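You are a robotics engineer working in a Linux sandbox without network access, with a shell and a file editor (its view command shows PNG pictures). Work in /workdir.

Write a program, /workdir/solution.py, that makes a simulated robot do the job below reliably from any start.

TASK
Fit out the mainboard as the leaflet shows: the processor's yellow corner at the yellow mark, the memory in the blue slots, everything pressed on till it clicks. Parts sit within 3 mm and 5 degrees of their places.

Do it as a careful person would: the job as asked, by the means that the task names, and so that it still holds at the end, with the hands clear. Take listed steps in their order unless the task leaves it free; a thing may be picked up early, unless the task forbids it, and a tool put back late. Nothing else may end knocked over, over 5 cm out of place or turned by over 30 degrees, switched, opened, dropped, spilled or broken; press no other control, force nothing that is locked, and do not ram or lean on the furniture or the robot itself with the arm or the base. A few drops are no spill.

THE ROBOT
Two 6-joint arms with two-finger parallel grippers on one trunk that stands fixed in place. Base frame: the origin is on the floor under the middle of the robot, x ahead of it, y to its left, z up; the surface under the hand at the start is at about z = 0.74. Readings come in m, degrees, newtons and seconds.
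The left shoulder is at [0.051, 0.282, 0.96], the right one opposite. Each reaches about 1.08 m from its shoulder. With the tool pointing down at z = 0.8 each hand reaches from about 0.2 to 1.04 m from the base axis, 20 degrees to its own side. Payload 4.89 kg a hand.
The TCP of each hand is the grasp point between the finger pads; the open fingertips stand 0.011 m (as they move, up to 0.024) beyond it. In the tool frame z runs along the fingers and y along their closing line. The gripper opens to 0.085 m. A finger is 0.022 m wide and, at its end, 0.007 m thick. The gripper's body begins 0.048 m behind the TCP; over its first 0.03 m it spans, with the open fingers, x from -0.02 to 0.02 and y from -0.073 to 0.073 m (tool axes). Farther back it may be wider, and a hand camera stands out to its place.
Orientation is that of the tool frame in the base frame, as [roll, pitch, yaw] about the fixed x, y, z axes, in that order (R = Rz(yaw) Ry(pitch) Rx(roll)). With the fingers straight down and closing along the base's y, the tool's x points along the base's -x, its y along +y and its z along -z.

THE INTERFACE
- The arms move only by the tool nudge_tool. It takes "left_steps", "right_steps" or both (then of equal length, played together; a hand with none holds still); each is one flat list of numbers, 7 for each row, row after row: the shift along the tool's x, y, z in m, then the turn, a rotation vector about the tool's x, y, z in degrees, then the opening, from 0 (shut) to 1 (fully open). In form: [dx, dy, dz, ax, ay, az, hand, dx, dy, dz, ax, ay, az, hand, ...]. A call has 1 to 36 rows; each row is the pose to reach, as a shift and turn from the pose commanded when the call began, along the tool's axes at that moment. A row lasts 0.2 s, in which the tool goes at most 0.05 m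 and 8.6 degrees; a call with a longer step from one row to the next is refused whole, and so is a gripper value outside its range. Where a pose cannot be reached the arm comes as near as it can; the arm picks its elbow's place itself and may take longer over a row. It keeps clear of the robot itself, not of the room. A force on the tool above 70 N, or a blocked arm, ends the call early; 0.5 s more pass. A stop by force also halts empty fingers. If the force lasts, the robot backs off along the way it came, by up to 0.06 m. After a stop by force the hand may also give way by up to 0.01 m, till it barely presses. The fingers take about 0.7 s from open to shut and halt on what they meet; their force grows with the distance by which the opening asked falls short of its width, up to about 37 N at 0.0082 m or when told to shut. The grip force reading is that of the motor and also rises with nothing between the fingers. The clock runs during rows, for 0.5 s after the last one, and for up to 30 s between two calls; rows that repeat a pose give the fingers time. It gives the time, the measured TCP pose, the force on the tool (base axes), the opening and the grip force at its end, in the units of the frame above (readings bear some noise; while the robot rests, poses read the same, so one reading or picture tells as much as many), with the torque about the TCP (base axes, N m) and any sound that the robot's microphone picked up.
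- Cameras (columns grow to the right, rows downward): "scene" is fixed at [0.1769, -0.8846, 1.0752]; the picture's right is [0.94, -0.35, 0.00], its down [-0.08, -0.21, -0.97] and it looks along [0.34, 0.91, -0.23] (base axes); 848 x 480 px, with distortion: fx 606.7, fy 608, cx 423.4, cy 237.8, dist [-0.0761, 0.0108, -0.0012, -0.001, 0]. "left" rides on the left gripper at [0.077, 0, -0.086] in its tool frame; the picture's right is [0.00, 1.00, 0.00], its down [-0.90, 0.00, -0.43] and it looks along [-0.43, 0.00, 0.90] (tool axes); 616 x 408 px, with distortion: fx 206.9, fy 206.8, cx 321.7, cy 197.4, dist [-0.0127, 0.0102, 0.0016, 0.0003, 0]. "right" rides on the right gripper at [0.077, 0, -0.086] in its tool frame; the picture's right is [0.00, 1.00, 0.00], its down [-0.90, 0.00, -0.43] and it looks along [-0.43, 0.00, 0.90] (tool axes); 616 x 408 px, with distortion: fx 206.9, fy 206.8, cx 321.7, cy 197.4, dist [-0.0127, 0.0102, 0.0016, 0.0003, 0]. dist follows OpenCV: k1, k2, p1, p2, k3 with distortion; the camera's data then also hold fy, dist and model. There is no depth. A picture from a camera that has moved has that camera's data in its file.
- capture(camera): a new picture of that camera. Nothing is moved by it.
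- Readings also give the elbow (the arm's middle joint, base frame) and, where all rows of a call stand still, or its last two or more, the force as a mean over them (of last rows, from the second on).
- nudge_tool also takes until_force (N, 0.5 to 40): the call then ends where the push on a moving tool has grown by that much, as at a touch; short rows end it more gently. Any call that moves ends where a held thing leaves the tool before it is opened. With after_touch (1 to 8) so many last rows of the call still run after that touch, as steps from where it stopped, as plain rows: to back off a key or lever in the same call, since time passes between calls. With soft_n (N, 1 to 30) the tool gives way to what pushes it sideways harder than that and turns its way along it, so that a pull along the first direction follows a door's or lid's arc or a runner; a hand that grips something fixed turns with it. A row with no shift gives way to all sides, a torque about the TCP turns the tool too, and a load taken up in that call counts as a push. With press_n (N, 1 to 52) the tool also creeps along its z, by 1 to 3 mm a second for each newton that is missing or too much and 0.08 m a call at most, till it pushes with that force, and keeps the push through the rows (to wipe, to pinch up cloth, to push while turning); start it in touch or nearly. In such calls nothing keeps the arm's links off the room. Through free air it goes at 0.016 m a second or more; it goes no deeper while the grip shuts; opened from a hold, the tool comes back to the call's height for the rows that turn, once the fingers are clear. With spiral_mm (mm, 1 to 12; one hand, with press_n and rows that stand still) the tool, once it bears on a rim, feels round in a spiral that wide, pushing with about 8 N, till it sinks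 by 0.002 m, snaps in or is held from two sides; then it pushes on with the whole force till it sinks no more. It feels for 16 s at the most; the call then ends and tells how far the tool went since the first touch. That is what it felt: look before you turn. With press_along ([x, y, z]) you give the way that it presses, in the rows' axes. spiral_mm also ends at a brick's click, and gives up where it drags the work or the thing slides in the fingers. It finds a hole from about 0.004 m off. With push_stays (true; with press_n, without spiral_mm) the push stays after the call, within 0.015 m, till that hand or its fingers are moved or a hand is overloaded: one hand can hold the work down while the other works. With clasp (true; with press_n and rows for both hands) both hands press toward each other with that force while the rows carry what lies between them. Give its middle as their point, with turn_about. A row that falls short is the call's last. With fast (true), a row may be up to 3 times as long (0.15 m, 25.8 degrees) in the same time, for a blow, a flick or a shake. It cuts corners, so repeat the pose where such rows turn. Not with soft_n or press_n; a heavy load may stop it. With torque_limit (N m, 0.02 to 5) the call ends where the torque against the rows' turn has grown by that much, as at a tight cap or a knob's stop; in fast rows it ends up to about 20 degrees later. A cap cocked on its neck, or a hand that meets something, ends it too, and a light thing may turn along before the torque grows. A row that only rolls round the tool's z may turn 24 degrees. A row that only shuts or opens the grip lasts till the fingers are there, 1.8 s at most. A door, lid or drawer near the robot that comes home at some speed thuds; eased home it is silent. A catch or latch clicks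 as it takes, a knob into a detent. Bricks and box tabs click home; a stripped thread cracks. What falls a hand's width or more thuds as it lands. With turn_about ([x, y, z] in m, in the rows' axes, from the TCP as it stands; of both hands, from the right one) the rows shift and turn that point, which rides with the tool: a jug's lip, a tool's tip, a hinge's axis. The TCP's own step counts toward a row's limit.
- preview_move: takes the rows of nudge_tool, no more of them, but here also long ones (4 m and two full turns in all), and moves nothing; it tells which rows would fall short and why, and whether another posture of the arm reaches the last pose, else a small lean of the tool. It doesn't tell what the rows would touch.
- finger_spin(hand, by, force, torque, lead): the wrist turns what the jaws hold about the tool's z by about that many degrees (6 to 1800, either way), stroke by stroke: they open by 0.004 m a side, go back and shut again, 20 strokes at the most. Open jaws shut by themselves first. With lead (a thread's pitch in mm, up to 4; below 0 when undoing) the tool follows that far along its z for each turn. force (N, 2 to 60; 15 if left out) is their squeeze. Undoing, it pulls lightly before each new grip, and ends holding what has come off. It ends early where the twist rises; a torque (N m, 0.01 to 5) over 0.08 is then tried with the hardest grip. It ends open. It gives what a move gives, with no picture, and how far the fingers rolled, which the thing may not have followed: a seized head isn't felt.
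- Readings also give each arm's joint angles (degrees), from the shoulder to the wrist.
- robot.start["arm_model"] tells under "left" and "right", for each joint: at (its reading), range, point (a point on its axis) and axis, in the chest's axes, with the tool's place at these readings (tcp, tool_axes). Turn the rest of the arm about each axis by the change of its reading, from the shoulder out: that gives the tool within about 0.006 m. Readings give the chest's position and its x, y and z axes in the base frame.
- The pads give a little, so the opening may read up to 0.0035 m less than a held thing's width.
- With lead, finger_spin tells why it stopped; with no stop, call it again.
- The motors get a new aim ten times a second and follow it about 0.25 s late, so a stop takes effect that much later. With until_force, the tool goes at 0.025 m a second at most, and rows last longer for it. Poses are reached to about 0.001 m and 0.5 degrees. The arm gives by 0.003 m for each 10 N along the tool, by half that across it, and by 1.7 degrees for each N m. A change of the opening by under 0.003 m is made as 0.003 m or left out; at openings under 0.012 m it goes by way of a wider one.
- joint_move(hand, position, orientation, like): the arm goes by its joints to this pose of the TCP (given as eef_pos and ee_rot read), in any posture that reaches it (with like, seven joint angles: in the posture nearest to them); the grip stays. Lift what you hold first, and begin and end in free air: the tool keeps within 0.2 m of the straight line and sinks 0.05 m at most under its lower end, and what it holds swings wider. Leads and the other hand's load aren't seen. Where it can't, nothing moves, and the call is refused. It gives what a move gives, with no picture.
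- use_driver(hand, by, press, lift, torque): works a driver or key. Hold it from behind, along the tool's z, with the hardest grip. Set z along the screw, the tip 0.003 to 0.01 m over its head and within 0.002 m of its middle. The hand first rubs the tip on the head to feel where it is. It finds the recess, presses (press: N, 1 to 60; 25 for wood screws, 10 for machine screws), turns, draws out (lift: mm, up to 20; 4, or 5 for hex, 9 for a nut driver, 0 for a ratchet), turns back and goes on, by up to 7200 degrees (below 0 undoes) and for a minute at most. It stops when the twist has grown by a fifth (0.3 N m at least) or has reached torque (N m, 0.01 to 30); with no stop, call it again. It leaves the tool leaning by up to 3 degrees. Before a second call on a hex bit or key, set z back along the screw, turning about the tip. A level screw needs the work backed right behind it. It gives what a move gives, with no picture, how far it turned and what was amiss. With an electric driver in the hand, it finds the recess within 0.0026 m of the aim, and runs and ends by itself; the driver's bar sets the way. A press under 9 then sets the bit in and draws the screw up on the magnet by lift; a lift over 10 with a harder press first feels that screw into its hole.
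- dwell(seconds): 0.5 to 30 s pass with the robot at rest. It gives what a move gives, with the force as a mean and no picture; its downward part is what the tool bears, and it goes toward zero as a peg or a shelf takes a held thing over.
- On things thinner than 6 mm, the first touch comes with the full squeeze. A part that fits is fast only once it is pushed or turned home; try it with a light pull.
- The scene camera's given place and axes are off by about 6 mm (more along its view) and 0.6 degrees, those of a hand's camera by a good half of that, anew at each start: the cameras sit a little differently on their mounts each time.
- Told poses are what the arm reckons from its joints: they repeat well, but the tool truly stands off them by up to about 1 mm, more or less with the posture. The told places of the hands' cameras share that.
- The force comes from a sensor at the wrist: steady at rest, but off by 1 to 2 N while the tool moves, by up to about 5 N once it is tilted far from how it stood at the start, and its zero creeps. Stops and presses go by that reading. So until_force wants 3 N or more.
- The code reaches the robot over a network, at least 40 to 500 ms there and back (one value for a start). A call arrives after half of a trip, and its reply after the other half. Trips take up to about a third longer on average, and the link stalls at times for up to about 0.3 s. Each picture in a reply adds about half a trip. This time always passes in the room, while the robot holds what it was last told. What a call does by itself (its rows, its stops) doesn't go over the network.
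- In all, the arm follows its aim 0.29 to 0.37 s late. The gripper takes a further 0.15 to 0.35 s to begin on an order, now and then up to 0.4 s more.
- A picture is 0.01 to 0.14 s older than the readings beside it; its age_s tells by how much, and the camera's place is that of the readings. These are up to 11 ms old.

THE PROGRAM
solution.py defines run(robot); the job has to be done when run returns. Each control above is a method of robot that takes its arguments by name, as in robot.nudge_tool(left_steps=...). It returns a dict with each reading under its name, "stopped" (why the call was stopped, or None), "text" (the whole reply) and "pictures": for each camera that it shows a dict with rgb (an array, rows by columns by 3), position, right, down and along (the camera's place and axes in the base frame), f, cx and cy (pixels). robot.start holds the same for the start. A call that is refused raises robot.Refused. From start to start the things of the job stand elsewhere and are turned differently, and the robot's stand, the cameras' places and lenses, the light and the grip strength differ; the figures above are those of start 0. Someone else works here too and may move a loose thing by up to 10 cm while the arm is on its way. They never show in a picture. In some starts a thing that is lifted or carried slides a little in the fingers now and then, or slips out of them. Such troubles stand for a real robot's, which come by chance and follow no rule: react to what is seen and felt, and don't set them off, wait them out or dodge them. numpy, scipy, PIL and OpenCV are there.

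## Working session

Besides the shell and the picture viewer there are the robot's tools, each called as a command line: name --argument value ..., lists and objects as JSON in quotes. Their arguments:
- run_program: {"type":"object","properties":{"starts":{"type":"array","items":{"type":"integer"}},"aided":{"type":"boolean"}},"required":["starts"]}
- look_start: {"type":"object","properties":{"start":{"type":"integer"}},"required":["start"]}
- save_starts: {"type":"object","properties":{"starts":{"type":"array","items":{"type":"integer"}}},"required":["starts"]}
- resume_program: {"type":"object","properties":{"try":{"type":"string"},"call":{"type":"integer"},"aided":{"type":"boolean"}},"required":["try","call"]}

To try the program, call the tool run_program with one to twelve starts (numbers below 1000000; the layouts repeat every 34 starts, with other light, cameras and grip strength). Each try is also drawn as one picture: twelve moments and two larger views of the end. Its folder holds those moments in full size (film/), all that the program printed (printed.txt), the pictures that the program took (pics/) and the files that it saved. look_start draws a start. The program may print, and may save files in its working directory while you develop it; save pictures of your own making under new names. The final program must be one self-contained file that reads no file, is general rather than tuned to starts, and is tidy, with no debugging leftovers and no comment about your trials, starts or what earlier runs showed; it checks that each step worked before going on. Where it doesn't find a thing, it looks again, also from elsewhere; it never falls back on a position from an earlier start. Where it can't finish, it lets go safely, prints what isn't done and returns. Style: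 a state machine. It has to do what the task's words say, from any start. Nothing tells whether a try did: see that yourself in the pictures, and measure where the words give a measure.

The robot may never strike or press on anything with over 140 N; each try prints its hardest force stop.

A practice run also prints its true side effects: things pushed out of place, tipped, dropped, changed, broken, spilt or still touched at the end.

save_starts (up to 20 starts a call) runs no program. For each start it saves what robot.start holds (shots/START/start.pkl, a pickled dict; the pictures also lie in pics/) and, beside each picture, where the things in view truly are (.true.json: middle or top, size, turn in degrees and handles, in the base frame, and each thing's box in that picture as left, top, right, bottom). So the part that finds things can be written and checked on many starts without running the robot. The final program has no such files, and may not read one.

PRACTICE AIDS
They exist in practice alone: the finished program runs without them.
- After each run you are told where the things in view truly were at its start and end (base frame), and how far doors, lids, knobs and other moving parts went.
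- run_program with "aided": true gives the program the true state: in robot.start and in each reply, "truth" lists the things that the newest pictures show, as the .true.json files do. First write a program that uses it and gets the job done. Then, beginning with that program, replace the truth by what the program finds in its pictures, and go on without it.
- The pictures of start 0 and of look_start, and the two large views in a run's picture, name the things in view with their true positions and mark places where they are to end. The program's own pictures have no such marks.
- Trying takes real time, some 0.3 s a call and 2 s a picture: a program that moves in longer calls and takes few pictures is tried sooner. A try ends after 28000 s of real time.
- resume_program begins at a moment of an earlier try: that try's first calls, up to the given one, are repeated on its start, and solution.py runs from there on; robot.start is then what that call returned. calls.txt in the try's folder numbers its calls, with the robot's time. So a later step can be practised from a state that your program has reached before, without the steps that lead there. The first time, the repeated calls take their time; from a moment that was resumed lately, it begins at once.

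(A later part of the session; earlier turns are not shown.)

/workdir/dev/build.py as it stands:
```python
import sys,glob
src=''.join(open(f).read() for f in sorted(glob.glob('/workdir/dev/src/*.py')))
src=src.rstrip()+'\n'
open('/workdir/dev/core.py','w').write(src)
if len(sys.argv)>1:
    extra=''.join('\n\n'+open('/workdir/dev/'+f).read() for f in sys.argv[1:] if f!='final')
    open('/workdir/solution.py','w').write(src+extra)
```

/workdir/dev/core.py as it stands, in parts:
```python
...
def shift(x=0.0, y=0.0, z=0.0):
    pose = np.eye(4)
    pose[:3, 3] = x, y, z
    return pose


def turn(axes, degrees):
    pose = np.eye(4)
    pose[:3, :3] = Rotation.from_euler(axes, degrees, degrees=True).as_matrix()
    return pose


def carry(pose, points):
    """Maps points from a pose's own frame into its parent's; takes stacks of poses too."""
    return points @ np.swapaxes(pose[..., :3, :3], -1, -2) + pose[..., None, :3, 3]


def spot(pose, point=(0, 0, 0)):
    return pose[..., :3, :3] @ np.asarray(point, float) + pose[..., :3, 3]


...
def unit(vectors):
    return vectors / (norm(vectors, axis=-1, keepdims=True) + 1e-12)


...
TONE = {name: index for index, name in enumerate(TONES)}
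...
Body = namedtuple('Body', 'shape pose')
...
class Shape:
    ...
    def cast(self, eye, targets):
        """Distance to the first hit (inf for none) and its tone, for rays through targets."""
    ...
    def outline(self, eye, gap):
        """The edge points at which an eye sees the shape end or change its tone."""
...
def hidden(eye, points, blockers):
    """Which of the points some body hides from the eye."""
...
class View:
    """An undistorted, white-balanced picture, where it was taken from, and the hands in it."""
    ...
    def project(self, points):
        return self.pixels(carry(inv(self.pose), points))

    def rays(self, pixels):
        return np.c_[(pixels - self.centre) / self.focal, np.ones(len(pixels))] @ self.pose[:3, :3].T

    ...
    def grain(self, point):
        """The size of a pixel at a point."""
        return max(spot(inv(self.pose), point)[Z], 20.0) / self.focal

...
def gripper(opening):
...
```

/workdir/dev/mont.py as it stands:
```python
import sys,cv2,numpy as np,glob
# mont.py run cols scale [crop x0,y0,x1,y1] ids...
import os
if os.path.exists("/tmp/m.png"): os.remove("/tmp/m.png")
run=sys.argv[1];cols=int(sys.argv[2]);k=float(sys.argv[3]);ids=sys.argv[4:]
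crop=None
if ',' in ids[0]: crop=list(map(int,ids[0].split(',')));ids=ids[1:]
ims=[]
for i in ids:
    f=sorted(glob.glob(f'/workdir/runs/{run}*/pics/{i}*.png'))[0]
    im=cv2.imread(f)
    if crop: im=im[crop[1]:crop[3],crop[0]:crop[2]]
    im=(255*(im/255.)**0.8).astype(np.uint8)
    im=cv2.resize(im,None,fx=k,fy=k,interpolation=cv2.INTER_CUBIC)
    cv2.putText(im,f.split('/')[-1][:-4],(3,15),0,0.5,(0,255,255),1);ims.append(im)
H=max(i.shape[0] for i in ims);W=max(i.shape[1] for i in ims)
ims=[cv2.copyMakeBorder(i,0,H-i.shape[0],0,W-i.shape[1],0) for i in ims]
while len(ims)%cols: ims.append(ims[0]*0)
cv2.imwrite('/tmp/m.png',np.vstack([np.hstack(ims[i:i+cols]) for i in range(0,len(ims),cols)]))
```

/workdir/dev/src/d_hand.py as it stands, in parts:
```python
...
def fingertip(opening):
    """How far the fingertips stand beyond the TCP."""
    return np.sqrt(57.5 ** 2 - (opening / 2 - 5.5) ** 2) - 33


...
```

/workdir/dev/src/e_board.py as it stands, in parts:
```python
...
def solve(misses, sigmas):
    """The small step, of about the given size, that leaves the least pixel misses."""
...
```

View /tmp/m.png

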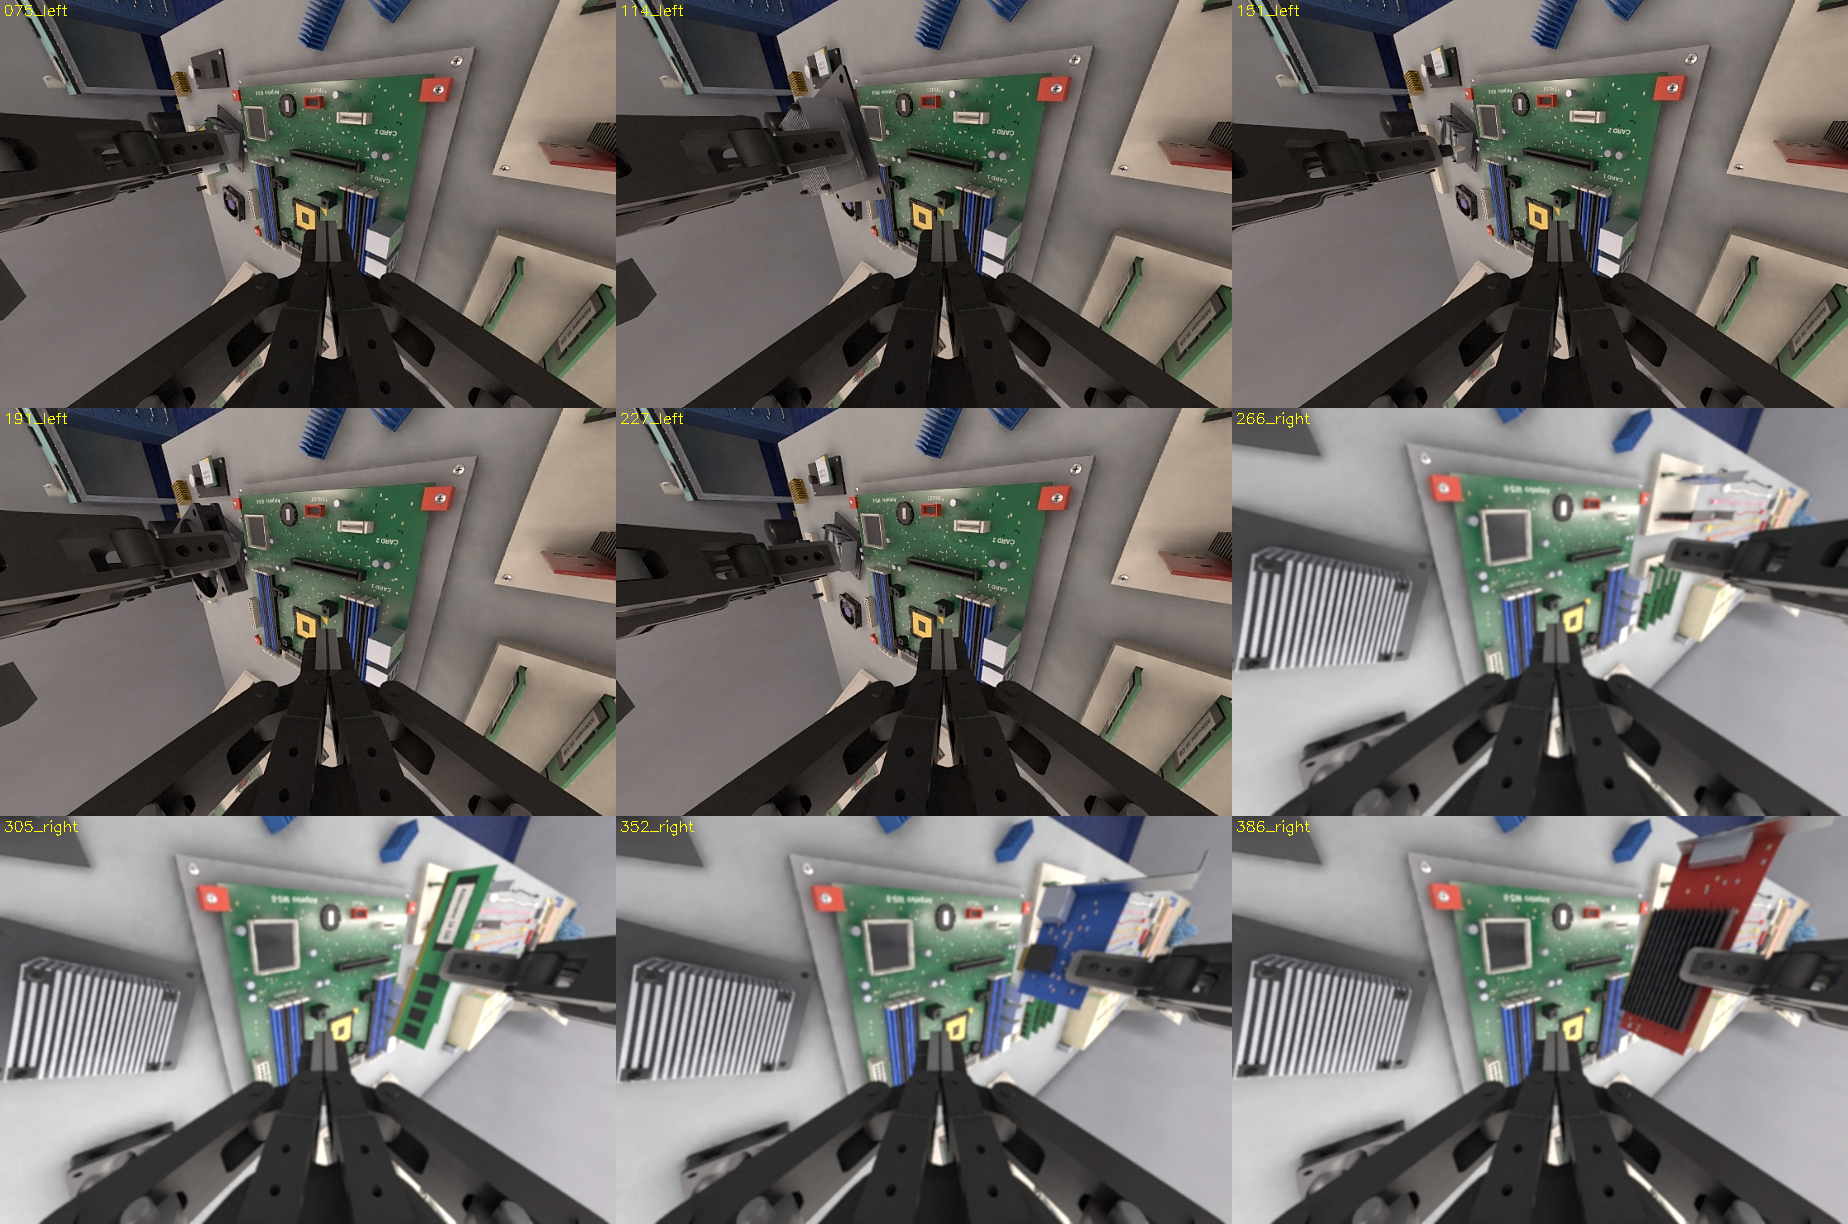

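```bash
cd /workdir; python3 dev/mont.py 009 4 1.9 60,0,300,220 082 084 121 123 198 200 158 162 164 233 237 240
```

```text
(no output)
```

View /tmp/m.png

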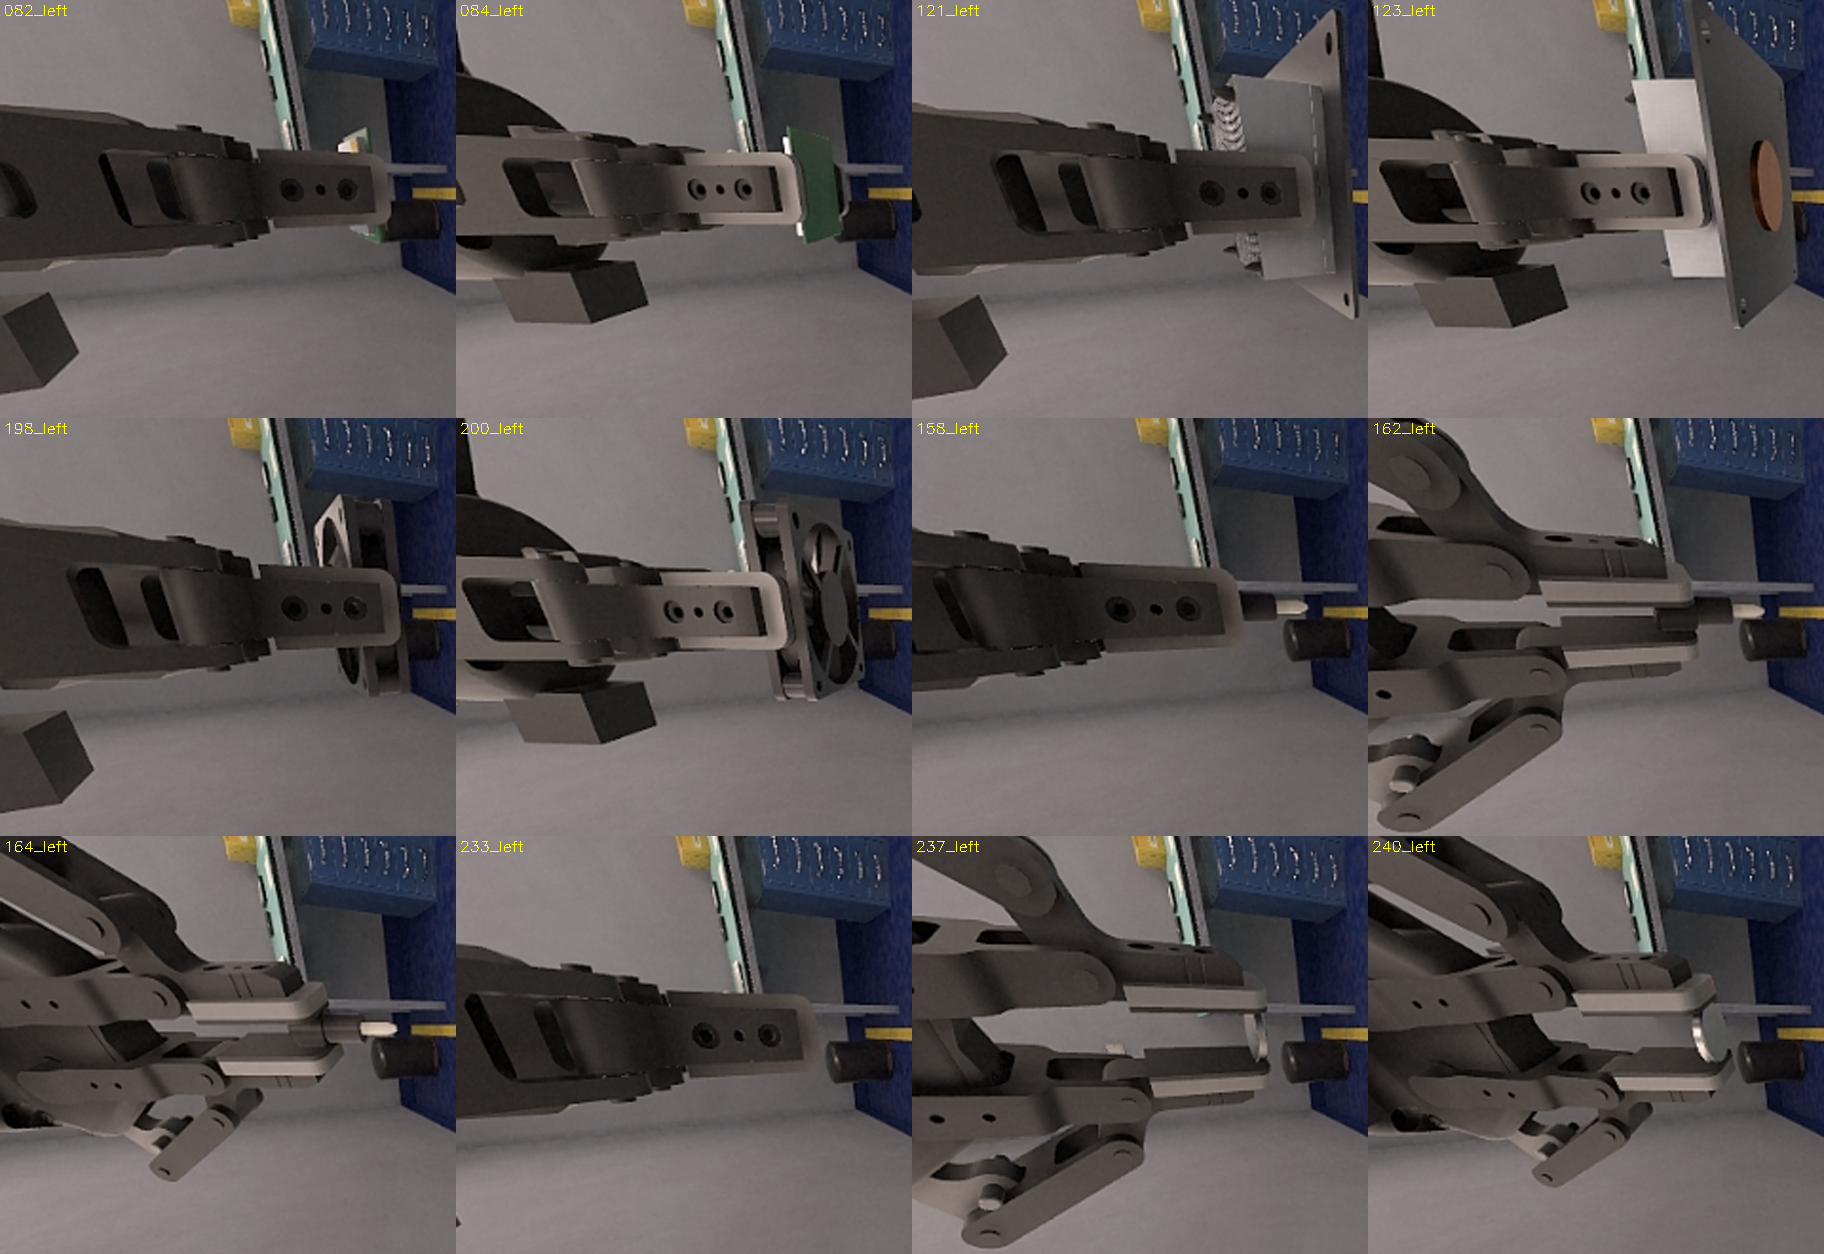

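```bash
cd /workdir/dev; cat > viz.py <<'EOF'
import pickle,glob,json,os
from core import *
np.set_printoptions(precision=2,suppress=True,linewidth=200)
def pic(f):
    p=json.load(open(f[:-4]+'.json'));p['rgb']=cv2.imread(f)[:,:,::-1].copy();return p
class Run:
    def __init__(s,d):
        d=sorted(glob.glob(f'/workdir/runs/{d}'+('' if '_' in d else '*')))[0];s.d=d
        s.log=pickle.load(open(d+'/log.pkl','rb'))
        F=sorted([f for f in glob.glob(d+'/pics/*.png') if int(os.path.basename(f).split('_')[0])>0],key=lambda f:int(os.path.basename(f).split('_')[0]))
        F=F[len(F)-len(s.log):] if len(F)>len(s.log) else F
        s.e={int(os.path.basename(f).split('_')[0]):(f,l) for f,l in zip(F,s.log)};s.c={};s.ids=list(s.e)
    def __getitem__(s,i):
        if i not in s.c:
            f,l=s.e[i];v=View(pic(f),l['pose'].copy(),l['gains'],[Body(gripper(round(min(w,85))),p) for p,w in l['hands']]);v.l=l;v.i=i;s.c[i]=v
        return s.c[i]
def draw(v,bodies,at=None,half=None,size=450,col=(255,0,255),raw=False,blockers=()):
    if at is None: c=v.size/2;hx,hy=v.size/2
    else: c=v.project(np.array([at]))[0];hx=hy=half/v.grain(at)
    k=size/2/hx;M=np.array([[k,0,k*(hx-c[0])],[0,k,k*(hy-c[1])]])
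    im=cv2.warpAffine(v.rgb,M,(size,int(2*hy*k)),flags=cv2.INTER_CUBIC);im=np.ascontiguousarray((255*np.clip(im/255,0,1)**.75).astype(np.uint8))
    for b in bodies:
        eye=spot(inv(b.pose),v.eye)
        if (b.shape.tones==TONE['other']).all() or raw:
            P,T,A,B=b.shape.edges;s=P-eye;P=P[np.sum(s*A,1)*np.sum(s*B,1)<0]
            P=P[b.shape.cast(eye,P)[0]>norm(P-eye,axis=1)-.5]
        else:
            P=b.shape.outline(eye,0.5).points;P=P[~hidden(v.eye,carry(b.pose,P),[*v.hands,*blockers])]
        P=carry(b.pose,P);P=P[carry(inv(v.pose),P)[:,2]>5]
        for u in v.project(P)@M[:,:2].T+M[:,2]:
            if abs(u).max()<5000: cv2.circle(im,tuple(np.round(u*16).astype(int)),12,col,-1,cv2.LINE_AA,4)
    cv2.putText(im,str(getattr(v,'i','')),(3,14),0,.5,(255,255,0),1)
    return im
def sheet(ims,cols):
    H=max(i.shape[0] for i in ims);W=max(i.shape[1] for i in ims)
    ims=[cv2.copyMakeBorder(i,0,H-i.shape[0],0,W-i.shape[1],0) for i in ims]
    while len(ims)%cols: ims.append(ims[0]*0)
    cv2.imwrite('/tmp/m.png',np.vstack([np.hstack(ims[i:i+cols]) for i in range(0,len(ims),cols)])[:,:,::-1])
def plane(v,T,u,w,k=6,tick=5):
    """rectified picture of the xy plane of frame T (x right, y up) with ticks"""
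    a,b=np.meshgrid(np.arange(u[0],u[1],1/k),np.arange(w[1],w[0],-1/k))
    uv=v.project(carry(T,np.c_[a.ravel(),b.ravel(),a.ravel()*0])).reshape(*a.shape,2).astype(np.float32)
    im=np.ascontiguousarray((255*np.clip(cv2.remap(v.rgb,uv,None,cv2.INTER_CUBIC)/255,0,1)**.7).astype(np.uint8))
    xs=[x for x in range(int(u[0]),int(u[1])) if x%tick==0];ys=[y for y in range(int(w[0]),int(w[1])) if y%tick==0]
    for x in xs:
        for y in ys: cv2.circle(im,(round((x-u[0])*k),round((w[1]-y)*k)),1 if x%(2*tick)==0 and y%(2*tick)==0 else 0,(255,0,255),-1)
        if x%(2*tick)==0: cv2.putText(im,str(x),(int((x-u[0])*k)-8,10),0,.35,(255,255,0),1)
    for y in ys:
        if y%(2*tick)==0: cv2.putText(im,str(y),(0,int((w[1]-y)*k)+4),0,.35,(255,255,0),1)
    return im
if os.path.exists('/tmp/m.png'): os.remove('/tmp/m.png')
EOF
cat > /tmp/a.py <<'EOF'
from viz import *
r=Run('009')
sheet([draw(r[i],r[i].hands,size=900) for i in (84,162,164,227)],2)
EOF
PYTHONPATH=. python3 /tmp/a.py
```

```text
Traceback (most recent call last):
  File "/tmp/a.py", line 1, in <module>
    from viz import *
  File "/workdir/dev/viz.py", line 2, in <module>
    from core import *
  File "/workdir/dev/core.py", line 13, in <module>
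    import cv2
ModuleNotFoundError: No module named 'cv2'
```

View /tmp/m.png

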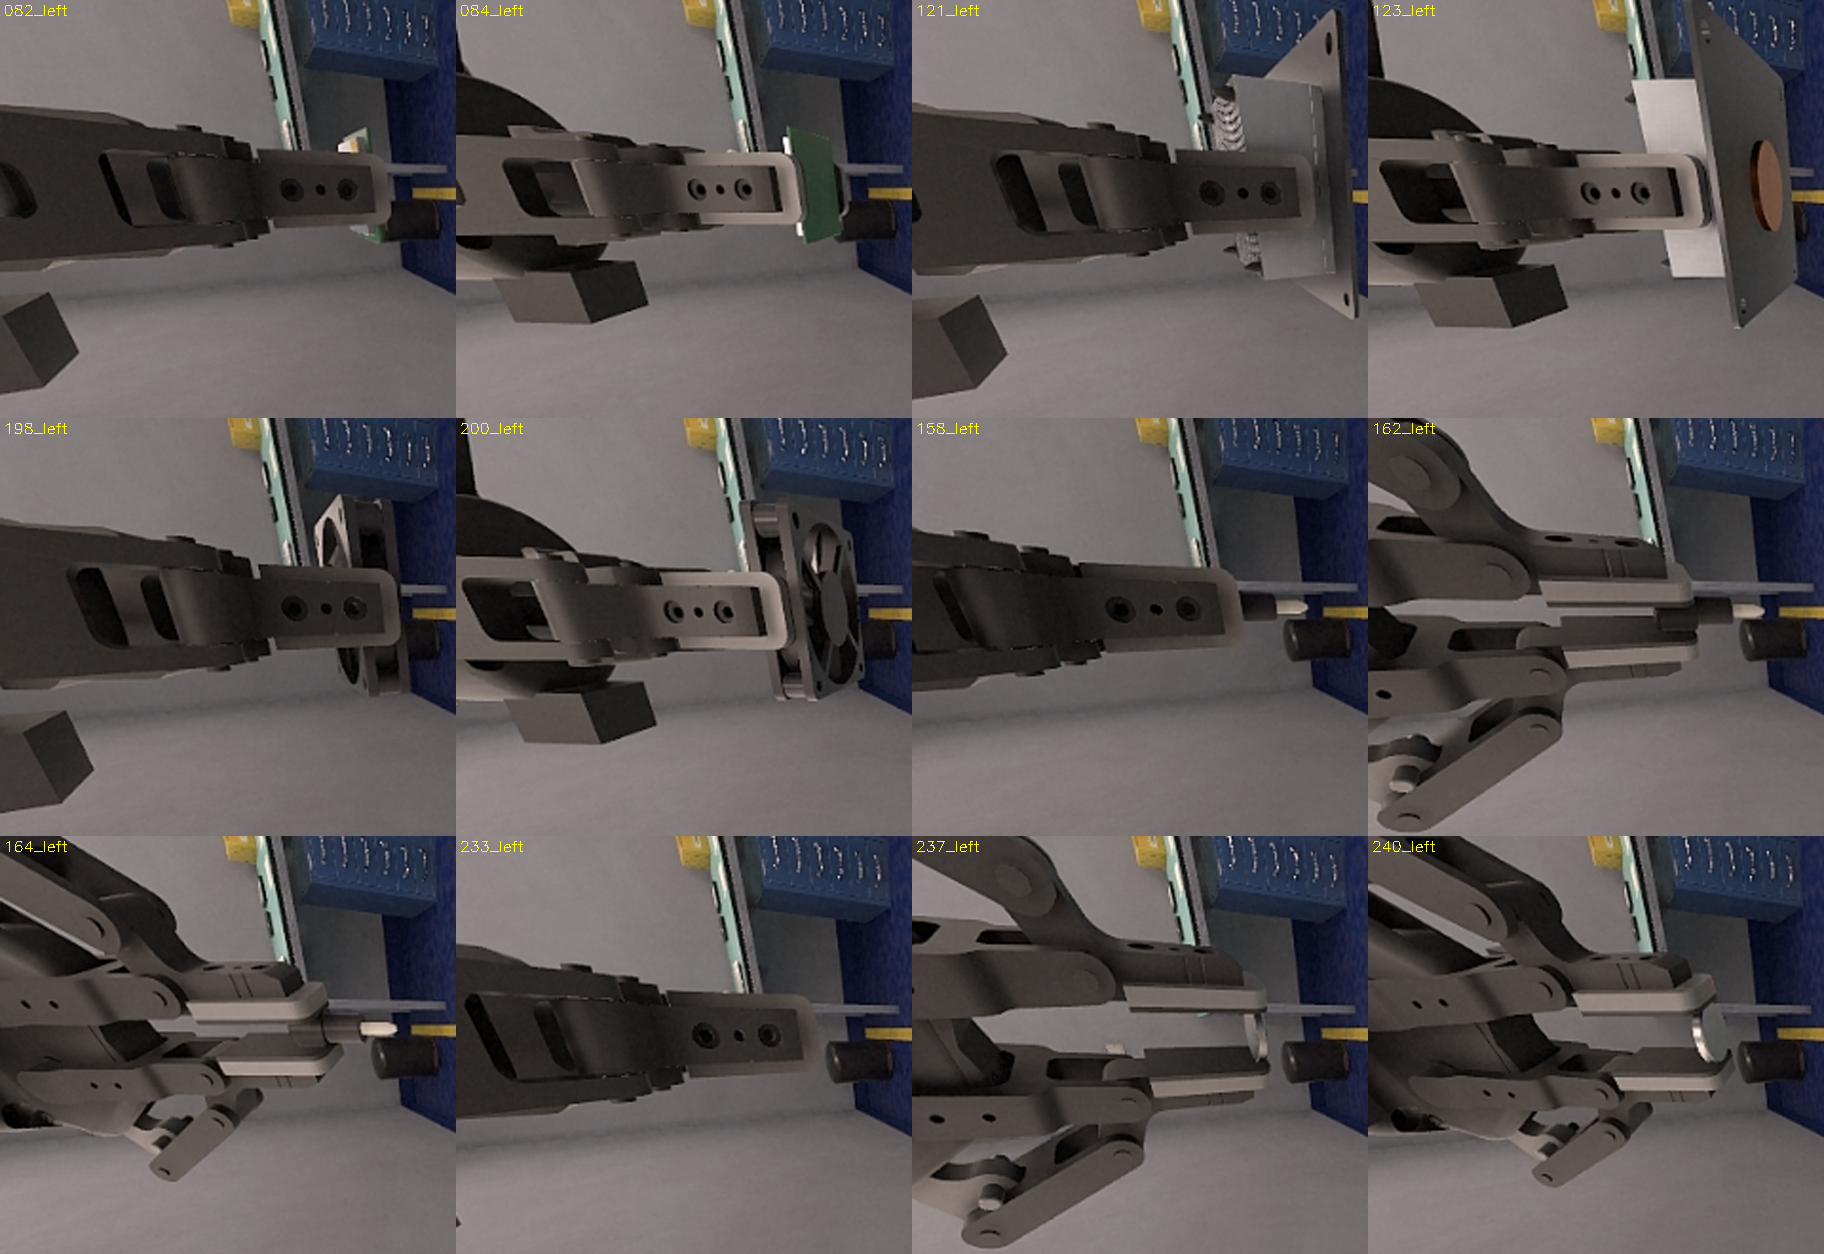

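```bash
cd /workdir/dev; cat > py <<'EOF'
#!/bin/bash
rm -f /tmp/m.png; cd /workdir/dev; python3 build.py; (echo "from viz import *"; cat) > _tmp.py; OMP_NUM_THREADS=1 OPENBLAS_NUM_THREADS=1 python3 _tmp.py "$@"
EOF
chmod +x py; ./py <<'EOF'
r=Run('009')
sheet([draw(r[i],r[i].hands,size=800) for i in (84,162,164,227)],2)
EOF
```

```text
(no output)
```

View /tmp/m.png

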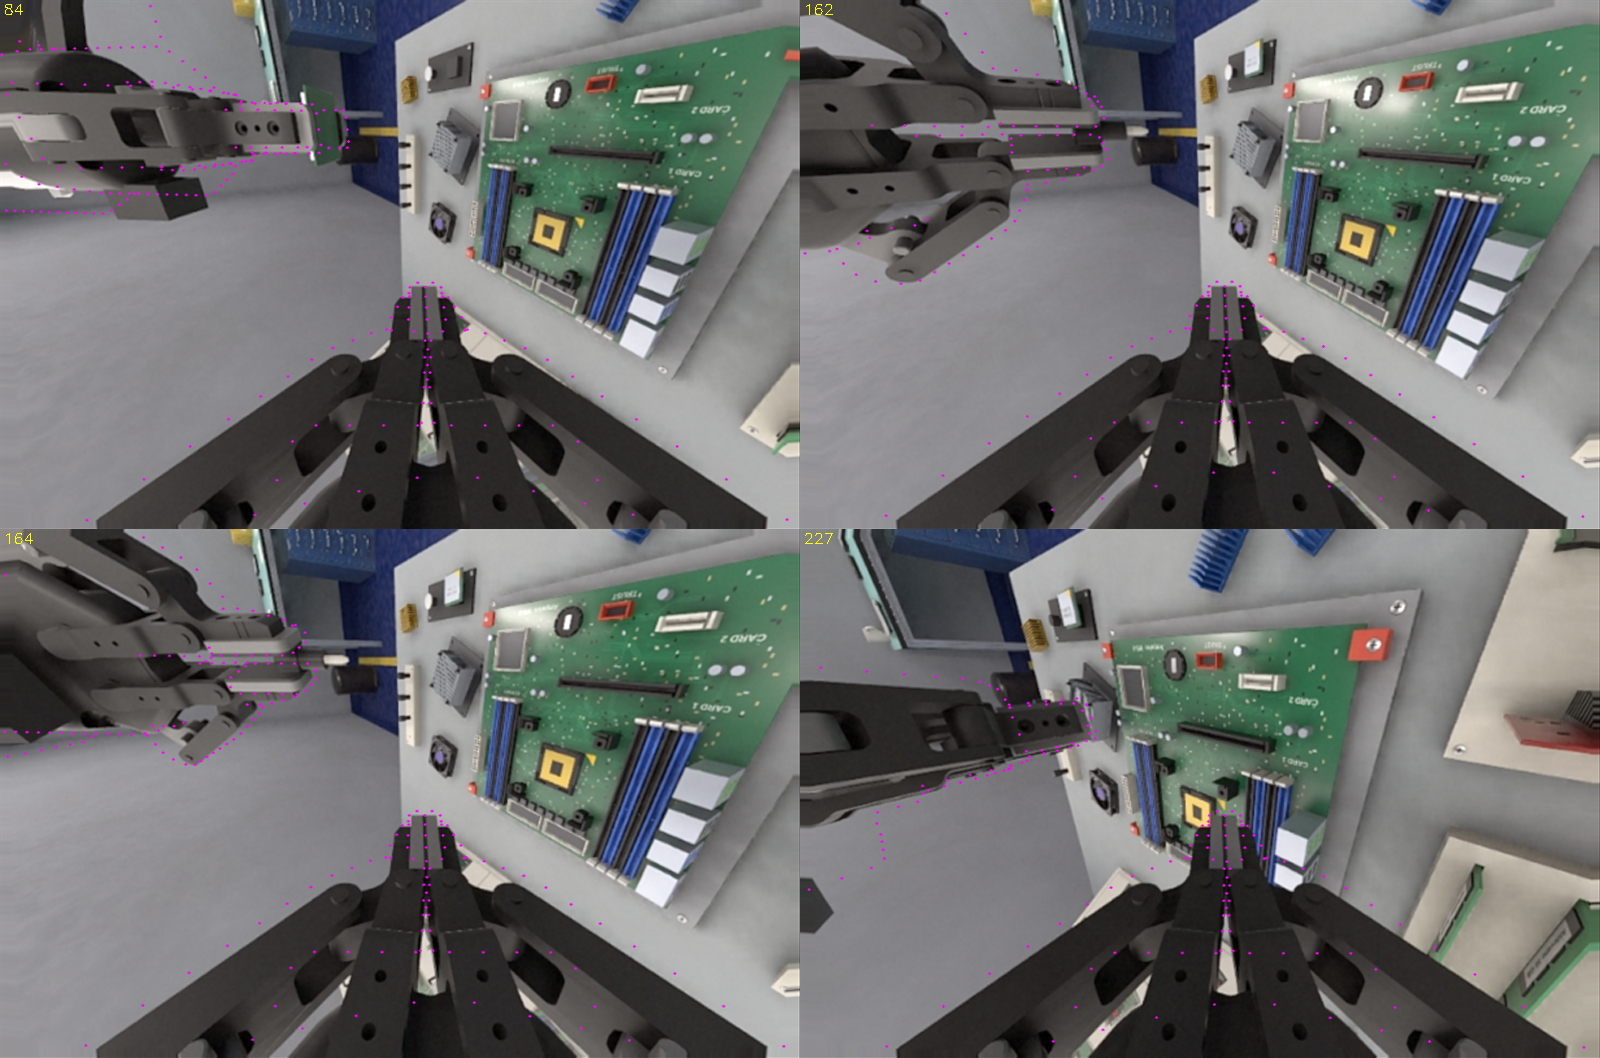

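```bash
cd /workdir/dev; ./py <<'EOF'
r=Run('009')
def tri(obs):
    A=np.zeros((3,3));b=np.zeros(3)
    for i,u in obs:
        v=r[i];T=inv(v.hands[1].pose);d=unit(v.rays(np.array([[u[0]/1.9+60,u[1]/1.9]]))[0]@T[:3,:3].T);M=np.eye(3)-np.outer(d,d);A+=M;b+=M@spot(T,v.eye)
    return np.linalg.solve(A,b)
for a,b in [((50,292),(173,262)),((78,352),(192,304)),((42,387),(134,323)),((4,315),(110,265))]: print(tri([(82,a),(84,b)]))
def F(i,zt,w): # part frame
    return r[i].hands[1].pose@shift(z=-fingertip(w)-zt)
XZ=turn('x',90)
ims=[]
T=F(162,24,12);e=spot(inv(T),r[162].eye);a=np.degrees(np.arctan2(e[1],e[0]))
ims.append(plane(r[162],T@turn('z',a+90)@XZ,(-15,15),(-5,45),8))
T=F(164,24,12);ims.append(plane(r[164],T@turn('z',a+90)@XZ,(-15,15),(-5,45),8))
ims=[np.hstack(ims)]
ims.append(plane(r[121],F(121,12,58)@shift(y=29)@XZ,(-50,50),(-15,50),6))
ims.append(plane(r[123],F(123,12,58)@shift(z=0),(-50,50),(-30,36),6))
ims.append(plane(r[200],F(200,3,60)@shift(y=30)@XZ,(-35,35),(-15,30),8))
for i,zt,w,z in [(190,3,60,15),(74,-3,37.5,4.4)]:
    v=r[i];ims.append(plane(v,v.hands[0].pose@shift(z=-fingertip(w)-zt+z),(-35,35),(-35,35),7))
for z in (6,31,36):
    v=r[113];ims.append(plane(v,v.hands[0].pose@shift(z=-fingertip(58)-12+z),(-48,40),(-48,48),6))
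sheet(ims,3)
EOF
```

```text
[ 31.34 -11.72  83.41]
[ 53.45 -16.42  85.35]
[53.35 15.52 85.56]
[29.66 16.96 84.44]
```

View /tmp/m.png

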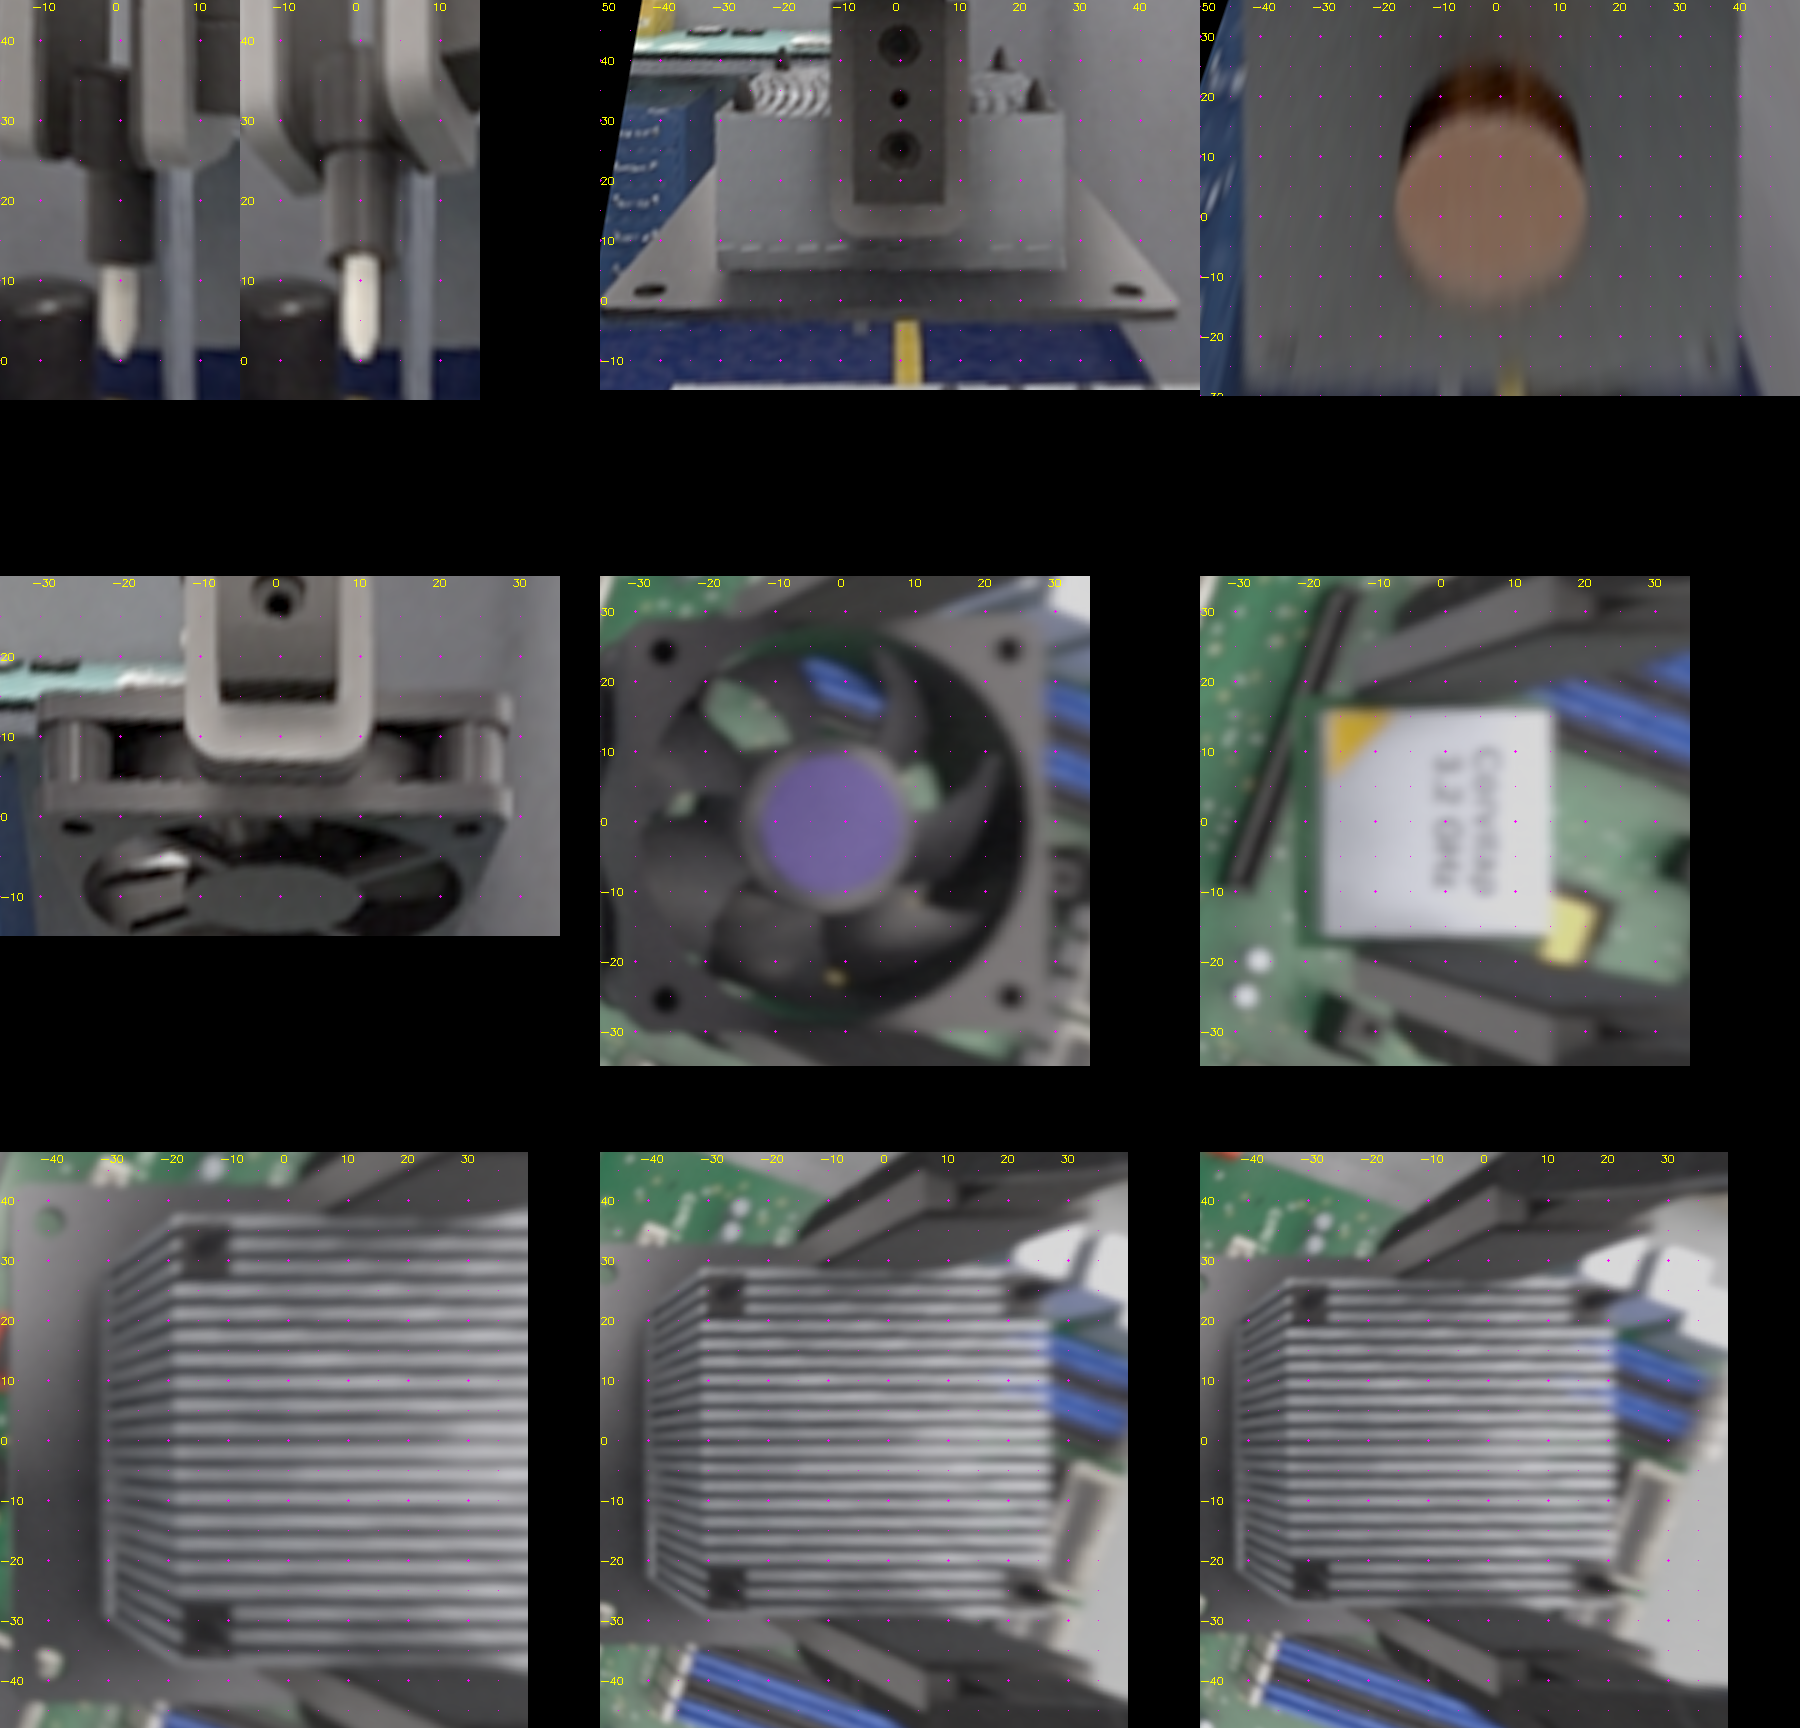

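```bash
cd /workdir/dev; ./py <<'EOF'
r=Run('009')
B=r[74].l['board'];C={'right':r[74].l['corr'],'left':r[75].l['corr']}
for i in r.ids[:14]: r[i].pose=r[i].pose@C[r[i].l['side']]
print([(i,spot(inv(B),r[i].eye).round()) for i in (3,4,80,231,270,309)])
ims=[plane(r[265],B,(-140,30),(-140,140),3.4,10),plane(r[270],B@shift(z=-7.6),(-200,160),(130,410),3.4,10)]
a=np.hstack(ims)
b=np.hstack([plane(r[231],B@shift(z=-16.6),(-200,-100),(-320,-160),3.4,10),plane(r[4],B@shift(z=-3),(-80,120),(-400,-240),3.4,10),plane(r[7],B,(-60,140),(-140,20),3.4,10)])
W=max(a.shape[1],b.shape[1]);cv2.imwrite('/tmp/m.png',np.vstack([cv2.copyMakeBorder(x,0,0,0,W-x.shape[1],0) for x in (a,b)])[:,:,::-1])
EOF
```

```text
[(3, array([-88., 188., 383.])), (4, array([ -85., -311.,  384.])), (80, array([-142.,   -2.,  338.])), (231, array([-142.,   -1.,  339.])), (270, array([-146.,   -3.,  338.])), (309, array([-144.,   -2.,  349.]))]
```

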